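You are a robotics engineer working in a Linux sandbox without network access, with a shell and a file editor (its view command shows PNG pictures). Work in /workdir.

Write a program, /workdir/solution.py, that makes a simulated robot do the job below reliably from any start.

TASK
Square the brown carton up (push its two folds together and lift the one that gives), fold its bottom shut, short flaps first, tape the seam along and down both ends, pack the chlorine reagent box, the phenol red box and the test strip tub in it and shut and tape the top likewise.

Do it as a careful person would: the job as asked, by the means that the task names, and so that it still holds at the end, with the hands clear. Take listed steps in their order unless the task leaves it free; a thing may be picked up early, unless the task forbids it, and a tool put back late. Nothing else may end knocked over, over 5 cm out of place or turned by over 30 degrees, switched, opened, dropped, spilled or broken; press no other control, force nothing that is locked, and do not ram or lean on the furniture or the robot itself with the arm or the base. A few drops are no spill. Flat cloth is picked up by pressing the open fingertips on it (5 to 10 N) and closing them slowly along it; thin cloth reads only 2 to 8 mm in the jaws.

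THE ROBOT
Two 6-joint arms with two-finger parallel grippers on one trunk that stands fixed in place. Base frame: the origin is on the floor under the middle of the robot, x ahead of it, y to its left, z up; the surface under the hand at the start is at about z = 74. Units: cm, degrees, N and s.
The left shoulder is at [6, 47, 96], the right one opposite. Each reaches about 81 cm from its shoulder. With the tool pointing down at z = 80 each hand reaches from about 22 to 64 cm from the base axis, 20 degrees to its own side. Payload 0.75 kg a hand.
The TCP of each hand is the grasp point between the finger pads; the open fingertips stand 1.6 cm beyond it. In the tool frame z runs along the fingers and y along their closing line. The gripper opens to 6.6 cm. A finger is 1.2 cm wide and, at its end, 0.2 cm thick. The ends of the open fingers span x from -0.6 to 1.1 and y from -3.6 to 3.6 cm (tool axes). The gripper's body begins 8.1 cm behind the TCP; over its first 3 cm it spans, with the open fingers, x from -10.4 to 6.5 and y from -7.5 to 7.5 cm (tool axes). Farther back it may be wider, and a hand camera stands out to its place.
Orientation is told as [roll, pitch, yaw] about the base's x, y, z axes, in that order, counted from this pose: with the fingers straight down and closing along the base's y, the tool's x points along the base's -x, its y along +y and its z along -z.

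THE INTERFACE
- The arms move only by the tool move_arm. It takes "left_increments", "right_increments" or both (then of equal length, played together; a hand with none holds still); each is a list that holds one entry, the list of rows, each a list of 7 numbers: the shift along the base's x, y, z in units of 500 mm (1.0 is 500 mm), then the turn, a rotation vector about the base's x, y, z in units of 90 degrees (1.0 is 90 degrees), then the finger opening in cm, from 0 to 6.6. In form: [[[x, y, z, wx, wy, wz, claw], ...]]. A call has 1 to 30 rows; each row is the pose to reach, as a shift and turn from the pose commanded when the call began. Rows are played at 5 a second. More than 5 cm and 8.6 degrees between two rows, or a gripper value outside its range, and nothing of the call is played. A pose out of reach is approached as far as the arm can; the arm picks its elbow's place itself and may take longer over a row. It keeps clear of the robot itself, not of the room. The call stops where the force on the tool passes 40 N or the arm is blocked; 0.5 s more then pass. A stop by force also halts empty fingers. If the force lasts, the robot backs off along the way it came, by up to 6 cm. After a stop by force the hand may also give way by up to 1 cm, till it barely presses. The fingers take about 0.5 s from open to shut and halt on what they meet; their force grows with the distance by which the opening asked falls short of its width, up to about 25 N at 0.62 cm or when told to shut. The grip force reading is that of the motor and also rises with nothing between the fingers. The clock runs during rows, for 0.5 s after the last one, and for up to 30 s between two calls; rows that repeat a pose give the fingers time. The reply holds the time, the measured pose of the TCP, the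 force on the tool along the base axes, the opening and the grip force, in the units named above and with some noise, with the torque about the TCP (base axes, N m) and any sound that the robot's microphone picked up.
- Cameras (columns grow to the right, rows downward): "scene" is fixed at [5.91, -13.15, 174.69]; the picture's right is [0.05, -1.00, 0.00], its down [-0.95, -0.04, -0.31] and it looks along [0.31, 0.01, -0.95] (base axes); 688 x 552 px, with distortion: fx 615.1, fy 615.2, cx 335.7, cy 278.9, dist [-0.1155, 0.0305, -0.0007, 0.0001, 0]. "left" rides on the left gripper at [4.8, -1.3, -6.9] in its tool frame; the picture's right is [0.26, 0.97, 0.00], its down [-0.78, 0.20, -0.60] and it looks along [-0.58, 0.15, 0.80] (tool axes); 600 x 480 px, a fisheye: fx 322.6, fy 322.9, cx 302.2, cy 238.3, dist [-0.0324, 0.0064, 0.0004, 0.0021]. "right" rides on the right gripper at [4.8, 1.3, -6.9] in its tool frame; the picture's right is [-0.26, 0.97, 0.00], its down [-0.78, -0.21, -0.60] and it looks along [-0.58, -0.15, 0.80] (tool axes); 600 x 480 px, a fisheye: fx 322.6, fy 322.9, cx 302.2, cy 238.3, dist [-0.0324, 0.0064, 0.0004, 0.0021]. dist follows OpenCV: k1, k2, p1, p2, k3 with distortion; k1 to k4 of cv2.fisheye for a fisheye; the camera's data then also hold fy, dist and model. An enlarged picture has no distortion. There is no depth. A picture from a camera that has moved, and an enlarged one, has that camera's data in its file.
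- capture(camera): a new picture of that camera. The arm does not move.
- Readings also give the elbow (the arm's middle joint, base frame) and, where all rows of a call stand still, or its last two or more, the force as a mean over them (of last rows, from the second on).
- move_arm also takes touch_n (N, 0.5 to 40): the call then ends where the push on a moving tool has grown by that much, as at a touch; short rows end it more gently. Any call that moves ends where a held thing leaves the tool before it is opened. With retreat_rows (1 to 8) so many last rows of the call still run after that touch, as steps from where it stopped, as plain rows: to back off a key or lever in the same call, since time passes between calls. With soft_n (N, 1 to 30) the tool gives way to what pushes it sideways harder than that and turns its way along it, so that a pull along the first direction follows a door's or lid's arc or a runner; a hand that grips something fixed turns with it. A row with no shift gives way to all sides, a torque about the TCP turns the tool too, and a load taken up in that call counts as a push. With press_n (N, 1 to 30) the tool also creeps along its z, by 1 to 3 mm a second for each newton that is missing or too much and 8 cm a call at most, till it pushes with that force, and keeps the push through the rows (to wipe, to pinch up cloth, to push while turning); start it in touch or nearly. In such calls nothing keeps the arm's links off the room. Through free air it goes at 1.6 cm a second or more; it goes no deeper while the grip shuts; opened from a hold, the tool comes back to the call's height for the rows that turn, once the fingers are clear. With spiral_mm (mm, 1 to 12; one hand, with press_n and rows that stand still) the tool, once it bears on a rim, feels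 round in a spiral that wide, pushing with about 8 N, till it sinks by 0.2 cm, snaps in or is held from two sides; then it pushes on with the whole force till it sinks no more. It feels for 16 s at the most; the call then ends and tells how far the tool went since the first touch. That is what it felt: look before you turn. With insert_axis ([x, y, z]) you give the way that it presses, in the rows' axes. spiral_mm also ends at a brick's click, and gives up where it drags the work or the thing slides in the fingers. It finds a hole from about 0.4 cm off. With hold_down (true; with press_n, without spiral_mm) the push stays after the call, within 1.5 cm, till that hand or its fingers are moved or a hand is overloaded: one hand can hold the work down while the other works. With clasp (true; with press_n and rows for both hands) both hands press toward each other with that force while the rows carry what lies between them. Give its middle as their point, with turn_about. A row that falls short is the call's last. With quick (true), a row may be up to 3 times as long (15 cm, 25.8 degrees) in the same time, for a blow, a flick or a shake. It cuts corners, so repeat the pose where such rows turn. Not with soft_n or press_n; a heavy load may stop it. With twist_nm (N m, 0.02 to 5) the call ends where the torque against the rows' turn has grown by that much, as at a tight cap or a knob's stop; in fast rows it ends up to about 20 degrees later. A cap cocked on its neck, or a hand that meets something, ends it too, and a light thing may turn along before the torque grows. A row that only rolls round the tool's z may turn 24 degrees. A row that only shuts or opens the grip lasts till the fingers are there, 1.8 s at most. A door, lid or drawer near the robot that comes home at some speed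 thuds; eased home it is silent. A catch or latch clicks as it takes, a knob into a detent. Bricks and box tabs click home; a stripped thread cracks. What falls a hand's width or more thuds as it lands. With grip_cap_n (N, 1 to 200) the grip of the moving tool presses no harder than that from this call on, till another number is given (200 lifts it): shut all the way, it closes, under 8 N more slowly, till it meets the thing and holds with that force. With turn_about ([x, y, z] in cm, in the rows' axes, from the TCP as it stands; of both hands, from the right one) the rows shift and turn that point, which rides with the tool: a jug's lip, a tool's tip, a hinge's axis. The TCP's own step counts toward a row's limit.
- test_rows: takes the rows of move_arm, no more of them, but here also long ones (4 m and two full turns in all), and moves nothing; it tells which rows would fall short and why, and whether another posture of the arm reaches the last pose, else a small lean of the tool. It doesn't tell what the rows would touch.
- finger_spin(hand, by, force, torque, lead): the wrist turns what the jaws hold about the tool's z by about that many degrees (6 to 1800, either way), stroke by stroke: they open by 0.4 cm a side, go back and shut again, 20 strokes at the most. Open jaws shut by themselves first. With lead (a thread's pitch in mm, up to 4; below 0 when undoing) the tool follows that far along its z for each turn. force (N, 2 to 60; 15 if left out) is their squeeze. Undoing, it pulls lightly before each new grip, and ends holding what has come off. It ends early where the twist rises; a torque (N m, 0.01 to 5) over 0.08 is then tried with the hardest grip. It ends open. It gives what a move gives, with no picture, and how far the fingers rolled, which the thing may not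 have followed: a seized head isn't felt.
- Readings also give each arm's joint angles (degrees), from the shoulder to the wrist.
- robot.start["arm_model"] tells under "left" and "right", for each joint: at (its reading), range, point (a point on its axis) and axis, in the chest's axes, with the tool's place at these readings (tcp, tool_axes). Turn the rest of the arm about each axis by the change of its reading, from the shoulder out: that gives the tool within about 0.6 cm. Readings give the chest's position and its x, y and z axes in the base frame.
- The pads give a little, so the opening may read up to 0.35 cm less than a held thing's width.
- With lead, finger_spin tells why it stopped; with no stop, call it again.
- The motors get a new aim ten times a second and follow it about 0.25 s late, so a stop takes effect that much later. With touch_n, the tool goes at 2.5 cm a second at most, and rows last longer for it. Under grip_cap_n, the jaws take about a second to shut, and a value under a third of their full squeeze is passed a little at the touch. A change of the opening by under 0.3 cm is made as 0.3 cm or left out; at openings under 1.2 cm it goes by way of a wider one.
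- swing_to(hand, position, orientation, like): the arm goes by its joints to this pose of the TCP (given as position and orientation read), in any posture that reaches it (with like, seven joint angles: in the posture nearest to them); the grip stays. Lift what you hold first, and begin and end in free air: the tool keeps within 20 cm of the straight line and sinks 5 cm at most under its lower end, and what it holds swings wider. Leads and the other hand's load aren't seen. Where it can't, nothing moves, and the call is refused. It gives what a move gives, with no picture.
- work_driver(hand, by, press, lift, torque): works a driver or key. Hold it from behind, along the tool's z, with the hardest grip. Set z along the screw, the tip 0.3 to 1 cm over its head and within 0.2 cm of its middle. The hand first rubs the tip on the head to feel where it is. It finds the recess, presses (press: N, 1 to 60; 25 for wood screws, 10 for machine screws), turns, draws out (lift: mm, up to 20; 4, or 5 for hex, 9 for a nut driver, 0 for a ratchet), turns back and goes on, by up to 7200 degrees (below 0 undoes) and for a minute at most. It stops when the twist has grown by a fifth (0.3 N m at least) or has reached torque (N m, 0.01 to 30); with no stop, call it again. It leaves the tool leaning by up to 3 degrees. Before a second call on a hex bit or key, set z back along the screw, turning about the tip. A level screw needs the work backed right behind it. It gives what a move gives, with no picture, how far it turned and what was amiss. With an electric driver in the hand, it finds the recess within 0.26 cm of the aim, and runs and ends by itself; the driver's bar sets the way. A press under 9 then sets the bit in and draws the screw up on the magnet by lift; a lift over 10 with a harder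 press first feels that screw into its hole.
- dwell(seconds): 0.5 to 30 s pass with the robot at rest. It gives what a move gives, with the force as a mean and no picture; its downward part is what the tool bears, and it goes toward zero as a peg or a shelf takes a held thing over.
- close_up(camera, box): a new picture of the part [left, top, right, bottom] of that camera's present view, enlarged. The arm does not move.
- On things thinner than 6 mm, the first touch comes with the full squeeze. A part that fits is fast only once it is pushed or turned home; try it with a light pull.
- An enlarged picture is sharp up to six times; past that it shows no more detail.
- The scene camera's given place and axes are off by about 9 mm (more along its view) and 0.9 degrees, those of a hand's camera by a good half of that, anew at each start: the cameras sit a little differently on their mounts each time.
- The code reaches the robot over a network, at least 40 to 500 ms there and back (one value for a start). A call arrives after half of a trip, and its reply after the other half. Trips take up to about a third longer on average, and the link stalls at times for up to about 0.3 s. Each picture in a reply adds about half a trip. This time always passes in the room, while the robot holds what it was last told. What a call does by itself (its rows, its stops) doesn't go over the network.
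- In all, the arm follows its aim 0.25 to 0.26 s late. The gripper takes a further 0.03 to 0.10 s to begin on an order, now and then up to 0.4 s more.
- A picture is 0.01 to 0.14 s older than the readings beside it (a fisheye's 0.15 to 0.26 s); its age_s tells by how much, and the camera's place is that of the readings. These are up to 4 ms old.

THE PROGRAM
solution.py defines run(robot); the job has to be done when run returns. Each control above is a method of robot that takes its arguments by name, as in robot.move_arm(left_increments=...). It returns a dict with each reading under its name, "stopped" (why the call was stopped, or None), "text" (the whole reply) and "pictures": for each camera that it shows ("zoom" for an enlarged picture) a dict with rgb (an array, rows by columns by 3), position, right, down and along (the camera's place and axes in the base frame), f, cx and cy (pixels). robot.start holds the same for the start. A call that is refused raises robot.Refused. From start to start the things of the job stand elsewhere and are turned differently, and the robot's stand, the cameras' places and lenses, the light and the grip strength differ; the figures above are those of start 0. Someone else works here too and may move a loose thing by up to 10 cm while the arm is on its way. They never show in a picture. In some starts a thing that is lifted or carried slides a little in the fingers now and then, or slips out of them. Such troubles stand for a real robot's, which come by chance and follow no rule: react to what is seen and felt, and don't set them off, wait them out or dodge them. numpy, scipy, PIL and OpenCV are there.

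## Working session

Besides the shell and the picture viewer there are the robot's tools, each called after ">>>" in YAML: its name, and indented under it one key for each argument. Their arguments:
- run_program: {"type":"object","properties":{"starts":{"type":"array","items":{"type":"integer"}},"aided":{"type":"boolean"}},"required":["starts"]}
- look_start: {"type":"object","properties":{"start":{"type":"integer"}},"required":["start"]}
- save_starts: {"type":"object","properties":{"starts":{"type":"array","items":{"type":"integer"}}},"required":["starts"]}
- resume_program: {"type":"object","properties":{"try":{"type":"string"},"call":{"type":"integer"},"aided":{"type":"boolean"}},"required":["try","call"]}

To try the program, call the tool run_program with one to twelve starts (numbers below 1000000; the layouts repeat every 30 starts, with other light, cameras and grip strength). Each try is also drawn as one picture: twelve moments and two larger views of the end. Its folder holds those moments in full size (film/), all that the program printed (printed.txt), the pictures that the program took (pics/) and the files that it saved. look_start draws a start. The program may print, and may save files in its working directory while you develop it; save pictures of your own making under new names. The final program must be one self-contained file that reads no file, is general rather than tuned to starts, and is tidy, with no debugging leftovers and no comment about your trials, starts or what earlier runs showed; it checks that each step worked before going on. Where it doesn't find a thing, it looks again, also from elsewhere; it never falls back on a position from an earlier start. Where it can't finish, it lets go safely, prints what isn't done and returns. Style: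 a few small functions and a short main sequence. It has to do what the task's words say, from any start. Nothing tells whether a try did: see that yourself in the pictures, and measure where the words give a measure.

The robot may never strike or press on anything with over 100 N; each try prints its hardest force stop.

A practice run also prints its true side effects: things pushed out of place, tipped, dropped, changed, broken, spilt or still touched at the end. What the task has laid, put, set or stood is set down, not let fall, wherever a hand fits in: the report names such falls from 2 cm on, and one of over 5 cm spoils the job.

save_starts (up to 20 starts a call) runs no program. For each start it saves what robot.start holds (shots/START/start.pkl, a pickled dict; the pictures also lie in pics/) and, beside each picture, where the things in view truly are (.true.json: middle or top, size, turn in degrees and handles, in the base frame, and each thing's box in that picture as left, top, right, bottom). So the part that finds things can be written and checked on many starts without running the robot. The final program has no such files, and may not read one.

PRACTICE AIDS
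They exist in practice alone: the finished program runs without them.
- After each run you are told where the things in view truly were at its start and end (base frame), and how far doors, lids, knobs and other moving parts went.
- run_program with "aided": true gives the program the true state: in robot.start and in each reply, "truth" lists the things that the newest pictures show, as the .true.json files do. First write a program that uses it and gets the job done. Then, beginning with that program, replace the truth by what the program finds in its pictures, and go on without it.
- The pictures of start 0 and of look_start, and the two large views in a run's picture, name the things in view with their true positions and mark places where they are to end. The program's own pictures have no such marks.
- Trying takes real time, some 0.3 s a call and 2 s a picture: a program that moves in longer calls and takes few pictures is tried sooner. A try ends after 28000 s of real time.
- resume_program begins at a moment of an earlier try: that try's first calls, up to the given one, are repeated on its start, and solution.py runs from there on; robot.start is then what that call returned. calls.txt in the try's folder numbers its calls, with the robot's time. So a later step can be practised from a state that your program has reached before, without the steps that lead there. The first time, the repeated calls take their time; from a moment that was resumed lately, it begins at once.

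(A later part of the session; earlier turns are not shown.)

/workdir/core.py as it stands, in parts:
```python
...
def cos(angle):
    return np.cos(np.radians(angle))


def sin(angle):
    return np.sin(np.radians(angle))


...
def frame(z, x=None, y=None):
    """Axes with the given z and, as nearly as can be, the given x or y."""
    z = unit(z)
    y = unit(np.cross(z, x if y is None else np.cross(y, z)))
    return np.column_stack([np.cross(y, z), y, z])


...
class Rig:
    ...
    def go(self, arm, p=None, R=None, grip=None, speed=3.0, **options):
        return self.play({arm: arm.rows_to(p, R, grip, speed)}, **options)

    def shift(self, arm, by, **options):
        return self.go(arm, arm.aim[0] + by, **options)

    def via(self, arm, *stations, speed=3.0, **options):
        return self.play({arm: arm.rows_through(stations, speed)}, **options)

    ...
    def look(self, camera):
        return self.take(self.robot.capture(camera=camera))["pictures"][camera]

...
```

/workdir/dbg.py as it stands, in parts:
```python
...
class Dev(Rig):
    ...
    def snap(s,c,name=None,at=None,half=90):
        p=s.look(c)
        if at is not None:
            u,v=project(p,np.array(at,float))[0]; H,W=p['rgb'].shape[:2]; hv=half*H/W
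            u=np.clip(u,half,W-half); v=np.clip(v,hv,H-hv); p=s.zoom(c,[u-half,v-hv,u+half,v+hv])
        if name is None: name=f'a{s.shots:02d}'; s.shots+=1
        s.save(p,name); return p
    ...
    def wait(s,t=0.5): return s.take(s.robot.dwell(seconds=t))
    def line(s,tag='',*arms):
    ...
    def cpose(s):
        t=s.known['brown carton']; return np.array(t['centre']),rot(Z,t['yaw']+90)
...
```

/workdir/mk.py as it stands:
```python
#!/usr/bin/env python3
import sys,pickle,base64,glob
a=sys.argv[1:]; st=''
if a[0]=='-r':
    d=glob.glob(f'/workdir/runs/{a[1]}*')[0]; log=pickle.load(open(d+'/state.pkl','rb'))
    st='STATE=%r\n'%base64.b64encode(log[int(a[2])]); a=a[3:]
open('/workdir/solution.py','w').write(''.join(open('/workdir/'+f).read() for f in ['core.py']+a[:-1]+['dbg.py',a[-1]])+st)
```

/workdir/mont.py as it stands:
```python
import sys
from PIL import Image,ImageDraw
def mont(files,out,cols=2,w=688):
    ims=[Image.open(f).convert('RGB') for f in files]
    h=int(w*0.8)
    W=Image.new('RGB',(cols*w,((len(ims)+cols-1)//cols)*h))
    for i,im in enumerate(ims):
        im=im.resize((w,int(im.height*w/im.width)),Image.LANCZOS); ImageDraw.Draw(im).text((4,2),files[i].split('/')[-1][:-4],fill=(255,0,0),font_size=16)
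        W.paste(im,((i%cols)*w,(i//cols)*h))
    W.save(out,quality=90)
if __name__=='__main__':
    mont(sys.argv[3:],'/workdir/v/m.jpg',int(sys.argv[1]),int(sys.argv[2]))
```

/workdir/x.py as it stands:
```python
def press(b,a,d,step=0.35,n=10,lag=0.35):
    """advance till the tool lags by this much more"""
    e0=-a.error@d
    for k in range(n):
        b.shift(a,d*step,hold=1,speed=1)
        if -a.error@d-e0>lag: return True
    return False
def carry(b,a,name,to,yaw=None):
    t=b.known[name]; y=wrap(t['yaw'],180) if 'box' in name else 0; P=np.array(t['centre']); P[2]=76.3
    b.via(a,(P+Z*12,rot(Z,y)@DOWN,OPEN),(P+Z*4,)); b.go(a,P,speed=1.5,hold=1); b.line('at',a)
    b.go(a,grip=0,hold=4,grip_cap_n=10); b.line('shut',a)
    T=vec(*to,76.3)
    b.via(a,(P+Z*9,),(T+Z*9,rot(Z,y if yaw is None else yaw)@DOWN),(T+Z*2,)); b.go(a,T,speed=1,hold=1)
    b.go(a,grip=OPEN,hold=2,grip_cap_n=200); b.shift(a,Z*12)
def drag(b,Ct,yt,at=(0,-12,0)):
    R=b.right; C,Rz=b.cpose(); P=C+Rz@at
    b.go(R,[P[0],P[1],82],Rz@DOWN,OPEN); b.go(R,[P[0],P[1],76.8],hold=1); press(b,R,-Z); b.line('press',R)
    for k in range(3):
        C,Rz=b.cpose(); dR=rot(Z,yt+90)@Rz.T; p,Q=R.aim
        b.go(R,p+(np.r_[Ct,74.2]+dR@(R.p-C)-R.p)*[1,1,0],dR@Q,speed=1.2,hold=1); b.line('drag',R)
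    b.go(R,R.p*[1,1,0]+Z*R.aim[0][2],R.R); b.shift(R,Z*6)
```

>>> resume_program:
  try: "024_start12"
  call: 28
  aided: true

```text
start 12: the program ran to its end; ended at 98 s after 47 calls; force stops 0; side effects: none; picture: runs/025_start12/film.png
truly, at the start (base frame, cm): brown carton middle [36.0, -4.1, 74.2], turned -78.0 degrees; chlorine reagent box middle [42.6, 20.5, 75.7], turned -34.0 degrees; brown carton inside top [31.6, -5.0, 81.8], turned -78.0 degrees; phenol red box middle [31.6, 26.9, 75.5], turned 141.0 degrees; test strip tub middle [55.7, 16.3, 76.2], turned -112.0 degrees; brown carton left bottom flap middle [26.9, -2.5, 74.8], turned to 0.0 degrees (shut 90.0, open 0.0); brown carton left top flap middle [43.5, 1.1, 74.8], turned to 0.0 degrees (shut 90.0, open 0.0); brown carton front bottom flap middle [27.3, -6.0, 74.2], turned to 0.0 degrees (shut 90.0, open 0.0); brown carton left wall middle [35.2, -0.7, 74.8], turned to 2.0 degrees (shut 90.0, open 0.0); brown carton back bottom flap middle [30.5, -20.6, 75.1], turned to 0.0 degrees (shut 90.0, open 0.0); brown carton back wall middle [39.2, -18.7, 75.1], turned to 178.0 degrees (shut 90.0, open 0.0); brown carton front top flap middle [44.7, -2.2, 74.2], turned to 0.0 degrees (shut 90.0, open 0.0); brown carton back top flap middle [47.9, -16.8, 75.1], turned to 0.0 degrees (shut 90.0, open 0.0)
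truly, at the end (base frame, cm): brown carton middle [45.1, -2.8, 74.2], turned -95.0 degrees; chlorine reagent box middle [42.4, 31.6, 75.7], turned 0.0 degrees; brown carton inside top [40.7, -2.4, 81.8], turned -95.0 degrees; phenol red box middle [31.6, 26.9, 75.5], turned 141.0 degrees; test strip tub middle [55.7, 16.3, 76.2], turned -112.0 degrees; brown carton left wall middle [45.4, 0.7, 74.8], turned to 2.0 degrees (shut 90.0, open 0.0); brown carton left top flap middle [53.9, 0.0, 74.8], turned to 0.3 degrees (shut 90.0, open 0.0); brown carton left bottom flap middle [37.0, 1.4, 74.8], turned to -0.2 degrees (shut 90.0, open 0.0); brown carton front top flap middle [54.0, -3.5, 74.2], turned to 0.0 degrees (shut 90.0, open 0.0); brown carton front bottom flap middle [36.3, -2.1, 74.2], turned to 0.4 degrees (shut 90.0, open 0.0); brown carton back wall middle [44.0, -17.7, 75.1], turned to 178.0 degrees (shut 90.0, open 0.0); brown carton back bottom flap middle [35.1, -17.0, 75.1], turned to 0.0 degrees (shut 90.0, open 0.0); brown carton back top flap middle [52.8, -18.4, 75.1], turned to -0.3 degrees (shut 90.0, open 0.0); leaflet middle [71.4, -14.1, 87.3], turned -91.0 degrees; blue tape gun middle [39.7, -50.7, 76.9], turned 2.0 degrees
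truly, parts that move: brown carton left bottom flap turns from 90 (shut) to 0 (open) degrees: 0 at the start, -0.2 to 0.2 on the way, -0.2 at the end; brown carton left top flap turns from 90 (shut) to 0 (open) degrees: 0 at the start, 0 to 0.3 on the way, 0.3 at the end; brown carton front bottom flap turns from 90 (shut) to 0 (open) degrees: 0 at the start, 0 to 0.5 on the way, 0.4 at the end; brown carton left wall turns from 90 (shut) to 0 (open) degrees: 2 at the start, 2 to 9.7 on the way, 2 at the end; brown carton back bottom flap turns from 90 (shut) to 0 (open) degrees: 0 at the start, 0 to 0 on the way, 0 at the end; brown carton back wall turns from 90 (shut) to 0 (open) degrees: 178 at the start, 170.3 to 178 on the way, 178 at the end; brown carton front top flap turns from 90 (shut) to 0 (open) degrees: 0 at the start, 0 to 0 on the way, 0 at the end; brown carton back top flap turns from 90 (shut) to 0 (open) degrees: 0 at the start, -0.3 to 0 on the way, -0.3 at the end
[31] L[30.8 -3.2 78.5] e[-0.15 0.18 0.06] F[-2 10 4] C[43.3, -6.2, 74.2] y-90 t0 W=2
[36] table L[30.9 -3.4 77.7] e[-0.07 0.05 0.49] F[-4 11 8] C[43.4, -6.2, 74.2] y-90 t0 W=2
[37] up L[30.9 -3.3 78.6] e[-0.05 0.11 0.21] F[3 -10 -6] C[43.4, -6.2, 74.2] y-90 t0 W=2
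[39] set L[31 -3.4 78.4] e[0.04 0 -0.04] F[-2 10 3] C[43.4, -6.2, 74.2] y-90 t0 W=2
[41] in L[31.3 -3.5 78.4] e[-0.13 -0.13 -0.02] F[-4 10 3] C[43.5, -6.2, 74.2] y-91 t0 W=2
[42] in L[31.8 -3.4 78.3] e[-0.19 -0.01 -0.07] F[-3 10 4] C[43.8, -6.1, 74.2] y-92 t0 W=2
[43] in L[32.3 -3.4 78.3] e[-0.13 0.01 -0.08] F[-4 10 3] C[44.2, -6.0, 74.2] y-94 t0 W=2
[44] in L[32.9 -3.4 78.3] e[-0.1 -0.04 -0.09] F[-3 10 3] C[44.7, -5.9, 74.2] y-96 t0 W=2
[47] pin L[32.9 -3.5 77.9] e[-0.06 -0.11 0.27] F[-3 11 6] C[44.8, -5.9, 74.2] y-96 t0 W=2
[50] under L[33.1 -3.5 77.9] e[0.11 -0.08 0.29] F[-2 6 5] R[43.8 -29.6 77.8] e[0.26 -0.9 0.19] F[-3 -4 4] C[45.0, -5.4, 74.2] y-95 t0 W=4
[51] t8 R[43.7 -29.2 79.8] e[0.16 -0.65 0.09] F[7 -0 -7] C[45.0, -5.2, 75.5] y-94 t6 W=7
[52] t16 R[43.6 -28.9 81.8] e[0.11 -0.74 0.1 ] F[1 -3 -6] C[44.9, -5.1, 76.9] y-93 t12 W=9
[53] t24 R[43.7 -28.4 83.7] e[0.24 -0.91 0.05] F[1 -2 -7] C[44.6, -4.6, 78.9] y-91 t22 W=10
[54] t28 R[43.8 -28 84.5] e[0.25 -1.05 -0.11] F[2 -3 -9] C[44.3, -4.4, 79.8] y-91 t27 W=10
[57] released C[45.1, -2.8, 74.2] y-95 t0 W=2
[66] table L[45.4 11.5 74.8] e[0.06 0.14 0.37] F[-7 4 8] w0.0 C[45.1, -2.8, 74.2] y-95 t0 W=2
[68] stop L[46.1 10.2 74.8] e[0.81 1.06 0.23] F[-6 10 8] w0.0 C[45.1, -2.8, 74.2] y-95 t0 W=2
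[69] t35 R[43.4 -26.1 86.3] e[-0.06 -0.09 0.17] F[1 0 -6] C[45.1, -2.8, 74.2] y-95 t0 W=2
[70] t45 R[43.4 -24.5 88.4] e[-0.07 -0.16 0.2 ] F[2 0 -6] C[45.1, -2.8, 74.2] y-95 t0 W=2
[71] t60 R[43.3 -21.3 90.8] e[-0.17 -0.08 0.27] F[1 0 -5] C[45.1, -2.8, 74.2] y-95 t0 W=2
[72] t75 R[43.4 -17.7 92.2] e[-0.13 -0.09 0.18] F[-6 -4 1] C[45.1, -2.8, 74.2] y-95 t0 W=2
[73] t90 R[43.3 -13.8 92.8] e[-0.16 -0.09 0.24] F[-7 -4 1] C[45.1, -2.8, 74.2] y-95 t0 W=2
```

```bash
cd /workdir; python3 mont.py 3 560 runs/025_start12/a0[0-5].png
```

```text
(no output)
```

View /workdir/v/m.jpg

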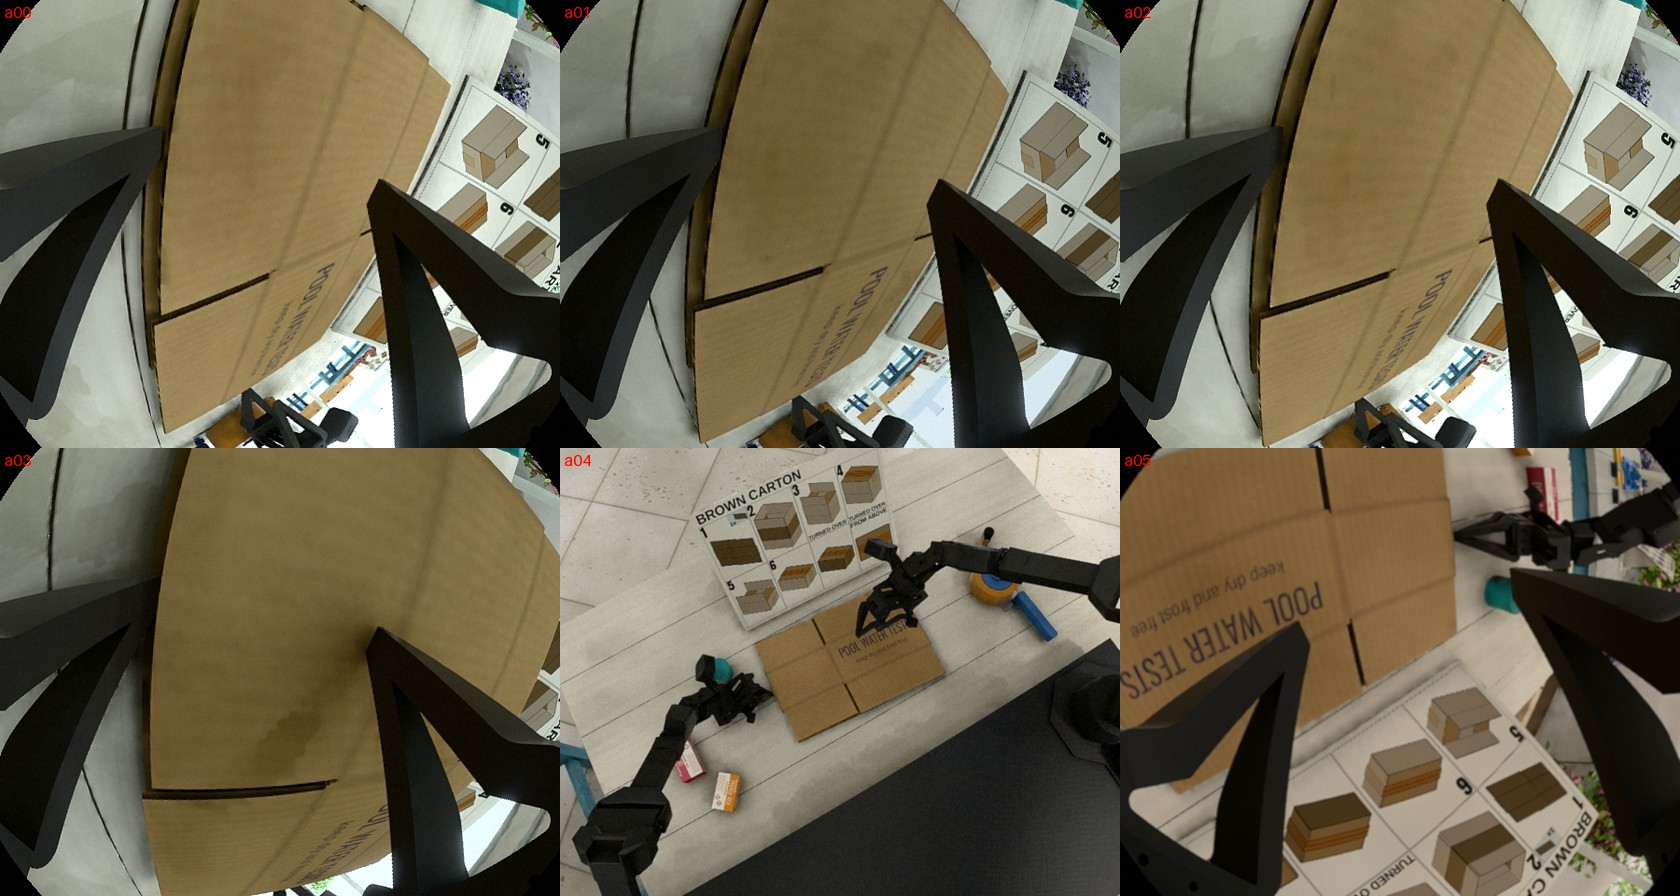

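```bash
cd /workdir; cat > e22.py <<'E'
def main(b,L,R):
    b.look('scene')
    C,Rz=b.cpose(); w,u,_=Rz.T; C[2]=74
    b.shift(L,-Z*0.2)
    b.shift(R,-w*8.5+Z*0.1,hold=1); b.line('side',R)
    b.shift(R,u*3.6,speed=0.7,hold=1); b.line('under',L,R)
    p0=R.aim[0]; b.mem['p0']=p0
    arc=lambda t:p0+u*15*(1-cos(t))+Z*15*sin(t)
    for t in [8,16,24]:
        b.go(R,arc(t),speed=1,hold=1); b.line(f't{t}',R)
    b.snap('left')
    b.via(L,(L.aim[0]-w*0.6+Z*1.2,),(L.aim[0]-w*1.5+Z*14,)); b.look('scene'); b.line('released')
    C,_=b.cpose(); C[2]=74
    RL=Rz@frame([0,-sin(45),-cos(45)],x=-X); tipL=RL@[0.2,0,1.6]
    b.go(L,C+Rz@[-5,13,13]-tipL,RL,0); b.go(L,C+Rz@[-4,13,1]-tipL,hold=1); press(b,L,-Z,0.25,lag=.25); b.line('table',L)
    b.go(L,L.aim[0]*[1,1,0]+Z*(L.p[2]-0.1)-u*2.2,speed=1,hold=1); b.look('scene'); b.line('stop',L)
    for t in [35,45,60,75,90]:
        b.go(R,arc(t),speed=1,hold=1); b.line(f't{t}',R)
    b.snap('scene'); b.snap('right')
E
./mk.py -r 025 47 x.py e22.py
```

```text
(no output)
```

>>> resume_program:
  try: "025_start12"
  call: 47
  aided: true

```text
start 12: the program ran to its end; ended at 99 s after 28 calls; force stops 0; side effects: test carton right bottom is still touched; test carton right is still touched; test carton left is still touched; test carton back bottom is still touched; picture: runs/026_start12/film.png
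truly, at the start (base frame, cm): brown carton middle [36.0, -4.1, 74.2], turned -78.0 degrees; chlorine reagent box middle [42.6, 20.5, 75.7], turned -34.0 degrees; brown carton inside top [31.6, -5.0, 81.8], turned -78.0 degrees; phenol red box middle [31.6, 26.9, 75.5], turned 141.0 degrees; test strip tub middle [55.7, 16.3, 76.2], turned -112.0 degrees; brown carton left bottom flap middle [26.9, -2.5, 74.8], turned to 0.0 degrees (shut 90.0, open 0.0); brown carton left top flap middle [43.5, 1.1, 74.8], turned to 0.0 degrees (shut 90.0, open 0.0); brown carton front bottom flap middle [27.3, -6.0, 74.2], turned to 0.0 degrees (shut 90.0, open 0.0); brown carton left wall middle [35.2, -0.7, 74.8], turned to 2.0 degrees (shut 90.0, open 0.0); brown carton back bottom flap middle [30.5, -20.6, 75.1], turned to 0.0 degrees (shut 90.0, open 0.0); brown carton back wall middle [39.2, -18.7, 75.1], turned to 178.0 degrees (shut 90.0, open 0.0); brown carton front top flap middle [44.7, -2.2, 74.2], turned to 0.0 degrees (shut 90.0, open 0.0); brown carton back top flap middle [47.9, -16.8, 75.1], turned to 0.0 degrees (shut 90.0, open 0.0)
truly, at the end (base frame, cm): brown carton middle [46.0, -3.0, 79.6], turned -93.0 degrees; chlorine reagent box middle [42.4, 31.6, 75.7], turned 0.0 degrees; brown carton inside top [41.7, 1.1, 86.3], turned -93.0 degrees; phenol red box middle [31.6, 26.9, 75.5], turned 141.0 degrees; test strip tub middle [55.7, 16.3, 76.2], turned -112.0 degrees; brown carton back bottom flap middle [36.7, -12.7, 90.8], turned to -0.5 degrees (shut 90.0, open 0.0); brown carton right bottom flap middle [36.9, -17.3, 90.6], turned to 1.5 degrees (shut 90.0, open 0.0); brown carton back wall middle [45.6, -13.2, 90.8], turned to 163.8 degrees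 (shut 90.0, open 0.0); brown carton right wall middle [45.3, -17.8, 90.5], turned to 16.2 degrees (shut 90.0, open 0.0); brown carton left wall middle [46.2, 1.6, 79.9], turned to 16.2 degrees (shut 90.0, open 0.0); brown carton left bottom flap middle [37.7, 1.9, 79.8], turned to 1.1 degrees (shut 90.0, open 0.0); brown carton front bottom flap middle [37.1, -2.6, 79.6], turned to -0.2 degrees (shut 90.0, open 0.0); brown carton left top flap middle [54.7, 1.2, 79.8], turned to 0.0 degrees (shut 90.0, open 0.0); brown carton right top flap middle [53.8, -18.1, 90.5], turned to -0.0 degrees (shut 90.0, open 0.0); brown carton back top flap middle [54.4, -13.6, 90.7], turned to 0.0 degrees (shut 90.0, open 0.0); brown carton front top flap middle [54.9, -3.4, 79.6], turned to 0.0 degrees (shut 90.0, open 0.0)
truly, parts that move: brown carton left bottom flap turns from 90 (shut) to 0 (open) degrees: 0 at the start, 0 to 1.7 on the way, 1.1 at the end; brown carton left top flap turns from 90 (shut) to 0 (open) degrees: 0 at the start, 0 to 0 on the way, 0 at the end; brown carton front bottom flap turns from 90 (shut) to 0 (open) degrees: 0 at the start, -0.2 to 0 on the way, -0.2 at the end; brown carton left wall turns from 90 (shut) to 0 (open) degrees: 2 at the start, 2 to 26.8 on the way, 16.2 at the end; brown carton back bottom flap turns from 90 (shut) to 0 (open) degrees: 0 at the start, -0.5 to 0 on the way, -0.5 at the end; brown carton back wall turns from 90 (shut) to 0 (open) degrees: 178 at the start, 153.2 to 178 on the way, 163.8 at the end; brown carton front top flap turns from 90 (shut) to 0 (open) degrees: 0 at the start, 0 to 0 on the way, 0 at the end; brown carton back top flap turns from 90 (shut) to 0 (open) degrees: 0 at the start, 0 to 0 on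 the way, 0 at the end
[50] side R[35 -32 77.9] e[-0.01 -0.1 0.25] F[6 -0 -7] C[44.9, -6.1, 74.2] y-96 t0 W=2
[51] under L[33.2 -3.6 77.8] e[0.22 -0.15 0.44] F[-4 11 8] R[35.7 -29.2 77.8] e[0.25 -0.97 0.15] F[-4 -6 4] C[45.1, -5.7, 74.2] y-95 t0 W=4
[52] t8 R[35.6 -28.8 79.9] e[0.21 -0.69 0.12] F[7 -3 -9] C[45.2, -5.7, 74.2] y-95 t0 W=12 rb=1
[53] t16 R[35.5 -28.3 81.8] e[0.05 -0.56 0.05] F[1 -3 -8] C[45.1, -5.8, 74.2] y-96 t0 W=20 rb=1
[54] t24 R[35.6 -27.6 83.7] e[0 -0.57 -0.1 ] F[2 -2 -9] C[45.1, -5.8, 74.2] y-96 t0 W=27 lb=2 rb=2
[57] released C[45.0, -4.7, 75.2] y-96 t5 W=14 lb=1 rb=1
[66] table L[42.6 9.9 74.7] e[-0.07 0.11 0.33] F[-8 7 10] w0.0 C[45.1, -4.6, 75.3] y-95 t6 W=14 lb=1 rb=1
[68] stop L[43.1 8.4 74.8] e[0.62 0.81 0.15] F[-5 6 6] w0.0 C[45.1, -4.6, 75.3] y-95 t6 W=14 lb=1 rb=1
[69] t35 R[35.6 -25.9 86.5] e[-0.06 -0.35 0.22] F[0 -1 -6] C[45.2, -4.1, 76.0] y-96 t9 W=14 lb=1 rb=1
[70] t45 R[36.1 -24.6 88.4] e[0.24 -0.66 0.13] F[0 -4 -5] C[45.4, -4.1, 76.6] y-95 t13 W=16 lb=1 rb=1
[71] t60 R[36.3 -21.1 90.8] e[0.1 -0.28 0.09] F[0 -1 -6] C[45.5, -3.8, 78.0] y-95 t20 W=15 lb=1 rb=1
[72] t75 R[36.6 -17.4 92.3] e[-0.01 -0.19 0.18] F[-6 -4 1] C[45.6, -3.3, 79.1] y-95 t27 W=15 lb=1 rb=1
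[73] t90 R[38.2 -15.1 93 ] e[1.17 -1.73 0.35] F[-8 -18 9] C[46.0, -3.0, 79.6] y-93 t30 W=16 lb=1 rb=2
```

```bash
cd /workdir; cat > e23.py <<'E'
def main(b,L,R):
    b.look('scene')
    C,Rz=b.cpose(); w,u,_=Rz.T; C[2]=74
    b.go(R,b.mem['p0']-u*1.5+Z*.3,speed=1.5); b.shift(R,-u*3+Z*.5); b.line('down')
    b.via(L,(L.aim[0]-w*0.6+Z*1.2,),(L.aim[0]-w*1.5+Z*14,)); b.look('scene'); b.line('released')
    C,Rz=b.cpose(); w,u,_=Rz.T; C[2]=74
    RL=Rz@frame([0,-sin(45),-cos(45)],x=-X); tipL=RL@[0.2,0,1.6]
    RR=Rz@frame([0,sin(38),-cos(38)],x=-X); tipR=RR@[0.2,0,1.6]
    b.shift(R,Z*4); b.go(R,C+Rz@[0,-28,4]-tipR,RR,0); b.go(R,C+Rz@[0,-27.5,0.5]-tipR,hold=1); b.line('',R)
    b.go(L,C+Rz@[0,13,13]-tipL,RL,0); b.go(L,C+Rz@[0,12.5,1]-tipL,hold=1); press(b,L,-Z,0.25,lag=.25); b.line('table',L)
    b.go(L,L.aim[0]*[1,1,0]+Z*(L.p[2]-0.05)-u*1.7,speed=1,hold=1); b.look('scene'); b.line('stop',L)
    arc=lambda t,r=14:C+Rz@[0,-11-r*cos(t)+0.0,r*sin(t)+0.35]-tipR
    for k in range(3): b.shift(R,u*0.7,speed=1,hold=1); b.line('in',L,R)
    b.mem['C']=C,Rz
    for t in [8,16,30,45,60,75,90,97]:
        b.go(R,arc(t,14.3),speed=1,hold=1); b.line(f't{t}',L,R)
    b.snap('scene'); b.snap('right')
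    b.shift(R,-u*6,speed=1,hold=3); b.line('free'); b.wait(5); b.line('free')
E
./mk.py -r 026 54 x.py e23.py
```

```text
(no output)
```

>>> resume_program:
  try: "026_start12"
  call: 54
  aided: true

```text
start 12: the program ran to its end; ended at 123 s after 34 calls; force stops 0; side effects: test carton right is still touched; test carton back is still touched; test carton left is still touched; picture: runs/027_start12/film.png
truly, at the start (base frame, cm): brown carton middle [36.0, -4.1, 74.2], turned -78.0 degrees; chlorine reagent box middle [42.6, 20.5, 75.7], turned -34.0 degrees; brown carton inside top [31.6, -5.0, 81.8], turned -78.0 degrees; phenol red box middle [31.6, 26.9, 75.5], turned 141.0 degrees; test strip tub middle [55.7, 16.3, 76.2], turned -112.0 degrees; brown carton left bottom flap middle [26.9, -2.5, 74.8], turned to 0.0 degrees (shut 90.0, open 0.0); brown carton left top flap middle [43.5, 1.1, 74.8], turned to 0.0 degrees (shut 90.0, open 0.0); brown carton front bottom flap middle [27.3, -6.0, 74.2], turned to 0.0 degrees (shut 90.0, open 0.0); brown carton left wall middle [35.2, -0.7, 74.8], turned to 2.0 degrees (shut 90.0, open 0.0); brown carton back bottom flap middle [30.5, -20.6, 75.1], turned to 0.0 degrees (shut 90.0, open 0.0); brown carton back wall middle [39.2, -18.7, 75.1], turned to 178.0 degrees (shut 90.0, open 0.0); brown carton front top flap middle [44.7, -2.2, 74.2], turned to 0.0 degrees (shut 90.0, open 0.0); brown carton back top flap middle [47.9, -16.8, 75.1], turned to 0.0 degrees (shut 90.0, open 0.0)
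truly, at the end (base frame, cm): brown carton middle [45.1, -4.9, 74.2], turned -96.0 degrees; chlorine reagent box middle [42.4, 31.6, 75.7], turned 0.0 degrees; brown carton inside top [40.6, -4.5, 81.9], turned -96.0 degrees; phenol red box middle [31.6, 26.9, 75.5], turned 141.0 degrees; test strip tub middle [55.7, 16.3, 76.2], turned -112.0 degrees; brown carton left wall middle [46.0, 3.7, 81.5], turned to 70.3 degrees (shut 90.0, open 0.0); brown carton right wall middle [43.6, -18.6, 81.4], turned to 70.3 degrees (shut 90.0, open 0.0); brown carton left top flap middle [54.4, 2.7, 81.6], turned to 0.0 degrees (shut 90.0, open 0.0); brown carton back wall middle [44.5, -9.9, 88.7], turned to 109.7 degrees (shut 90.0, open 0.0); brown carton left bottom flap middle [37.6, 4.6, 81.5], turned to 0.5 degrees (shut 90.0, open 0.0); brown carton right top flap middle [52.0, -19.5, 81.4], turned to -0.0 degrees (shut 90.0, open 0.0); brown carton right bottom flap middle [35.1, -17.6, 81.4], turned to 0.6 degrees (shut 90.0, open 0.0); brown carton front top flap middle [53.9, -5.9, 74.3], turned to 0.1 degrees (shut 90.0, open 0.0); brown carton back top flap middle [53.3, -10.9, 88.8], turned to 0.0 degrees (shut 90.0, open 0.0); brown carton back bottom flap middle [35.6, -9.0, 88.7], turned to -0.1 degrees (shut 90.0, open 0.0); brown carton front bottom flap middle [36.3, -4.0, 74.2], turned to 0.3 degrees (shut 90.0, open 0.0)
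truly, parts that move: brown carton left bottom flap turns from 90 (shut) to 0 (open) degrees: 0 at the start, 0 to 1.7 on the way, 0.5 at the end; brown carton left top flap turns from 90 (shut) to 0 (open) degrees: 0 at the start, 0 to 0 on the way, 0 at the end; brown carton front bottom flap turns from 90 (shut) to 0 (open) degrees: 0 at the start, -0.2 to 0.3 on the way, 0.3 at the end; brown carton left wall turns from 90 (shut) to 0 (open) degrees: 2 at the start, 2 to 95.3 on the way, 70.3 at the end; brown carton back bottom flap turns from 90 (shut) to 0 (open) degrees: 0 at the start, -0.1 to 0 on the way, -0.1 at the end; brown carton back wall turns from 90 (shut) to 0 (open) degrees: 178 at the start, 84.7 to 178 on the way, 109.7 at the end; brown carton front top flap turns from 90 (shut) to 0 (open) degrees: 0 at the start, 0 to 0.1 on the way, 0.1 at the end; brown carton back top flap turns from 90 (shut) to 0 (open) degrees: 0 at the start, 0 to 0 on the way, 0 at the end
[57] down C[45.2, -5.8, 74.2] y-95 t0 W=8
[59] released C[45.1, -5.7, 74.2] y-96 t0 W=8
[62] R[43.2 -34.1 77.7] e[0.89 -0.02 1.91] F[-14 -2 36] w0.0 C[45.1, -5.7, 74.2] y-96 t0 W=8
[71] table L[46.7 7.9 74.8] e[0.02 0.07 0.41] F[-10 7 8] w0.0 C[45.1, -5.7, 74.2] y-96 t0 W=8
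[73] stop L[46.9 6.7 74.8] e[0.34 0.56 0.09] F[-7 8 6] w0.0 C[45.1, -5.7, 74.2] y-96 t0 W=8
[74] in L[46.9 6.7 74.8] e[0.33 0.53 0.1 ] F[-7 7 7] w0.0 R[43.1 -32.8 77.3] e[0.68 0.51 1.55] F[-7 2 26] w0.0 C[45.2, -5.3, 74.2] y-96 t0 W=7
[75] in L[47.2 7.1 74.9] e[0.7 0.92 0.12] F[-6 8 6] w0.0 R[43 -32.4 77.1] e[0.57 0.23 1.35] F[-6 -0 23] w0.0 C[45.2, -4.9, 74.2] y-96 t0 W=6
[76] in L[47.6 7.4 74.9] e[1.04 1.22 0.13] F[-5 7 5] w0.0 R[43 -32.1 76.4] e[0.42 -0.13 0.66] F[-0 -1 9] w0.0 C[45.2, -4.6, 74.2] y-96 t0 W=4
[77] t8 L[47.3 7 74.9] e[0.76 0.88 0.14] F[-5 7 5] w0.0 R[42.6 -32.2 77.8] e[-0.02 -0.52 0.15] F[5 -1 -6] w0.0 C[45.0, -4.9, 74.2] y-96 t0 W=8
[78] t16 L[47.2 7 74.9] e[0.7 0.81 0.13] F[-4 6 6] w0.0 R[42.7 -32 79.7] e[0.09 -0.69 0.15] F[6 -2 -6] w0.0 C[45.0, -5.0, 74.3] y-96 t1 W=13
[79] t30 L[47.3 7 74.9] e[0.74 0.82 0.13] F[-4 7 5] w0.0 R[43 -31 82.8] e[0.24 -1.09 0.07] F[2 -5 -6] w0.0 C[45.1, -5.0, 74.7] y-96 t3 W=21
[80] t45 L[47.5 7.1 74.9] e[0.91 0.99 0.14] F[-3 6 5] w0.0 R[43.3 -28.7 85.8] e[0.3 -1.04 0.12] F[0 -4 -5] w0.0 C[45.1, -4.8, 74.4] y-96 t1 W=38
[81] t60 L[47.5 7.1 74.9] e[0.93 0.98 0.14] F[-2 7 6] w0.0 R[43.7 -25.6 88.3] e[0.4 -0.86 0.3 ] F[1 -4 -5] w0.0 C[45.2, -4.9, 74.2] y-96 t0 W=56
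[82] t75 L[47.5 7.1 74.9] e[0.93 0.98 0.13] F[-3 7 6] w0.0 R[44.3 -22.2 90.1] e[0.62 -0.9 0.72] F[-6 -7 8] w0.0 C[45.3, -4.9, 74.2] y-95 t0 W=71
[83] t90 L[47.5 7.1 74.9] e[0.94 0.98 0.13] F[-4 6 6] w0.0 R[44.7 -18.1 91 ] e[0.61 -0.46 1.12] F[-5 -5 10] w0.0 C[45.3, -5.0, 74.3] y-95 t0 W=87
[84] t97 L[47.5 7.1 74.9] e[0.94 0.98 0.13] F[-4 7 7] w0.0 R[44.8 -16.1 91.1] e[0.61 -0.18 1.26] F[-4 -4 9] w0.0 C[45.3, -5.0, 74.3] y-95 t1 W=95
[87] free C[45.1, -5.0, 74.2] y-96 t0 W=70
[88] free C[45.1, -4.9, 74.2] y-96 t0 W=70
```

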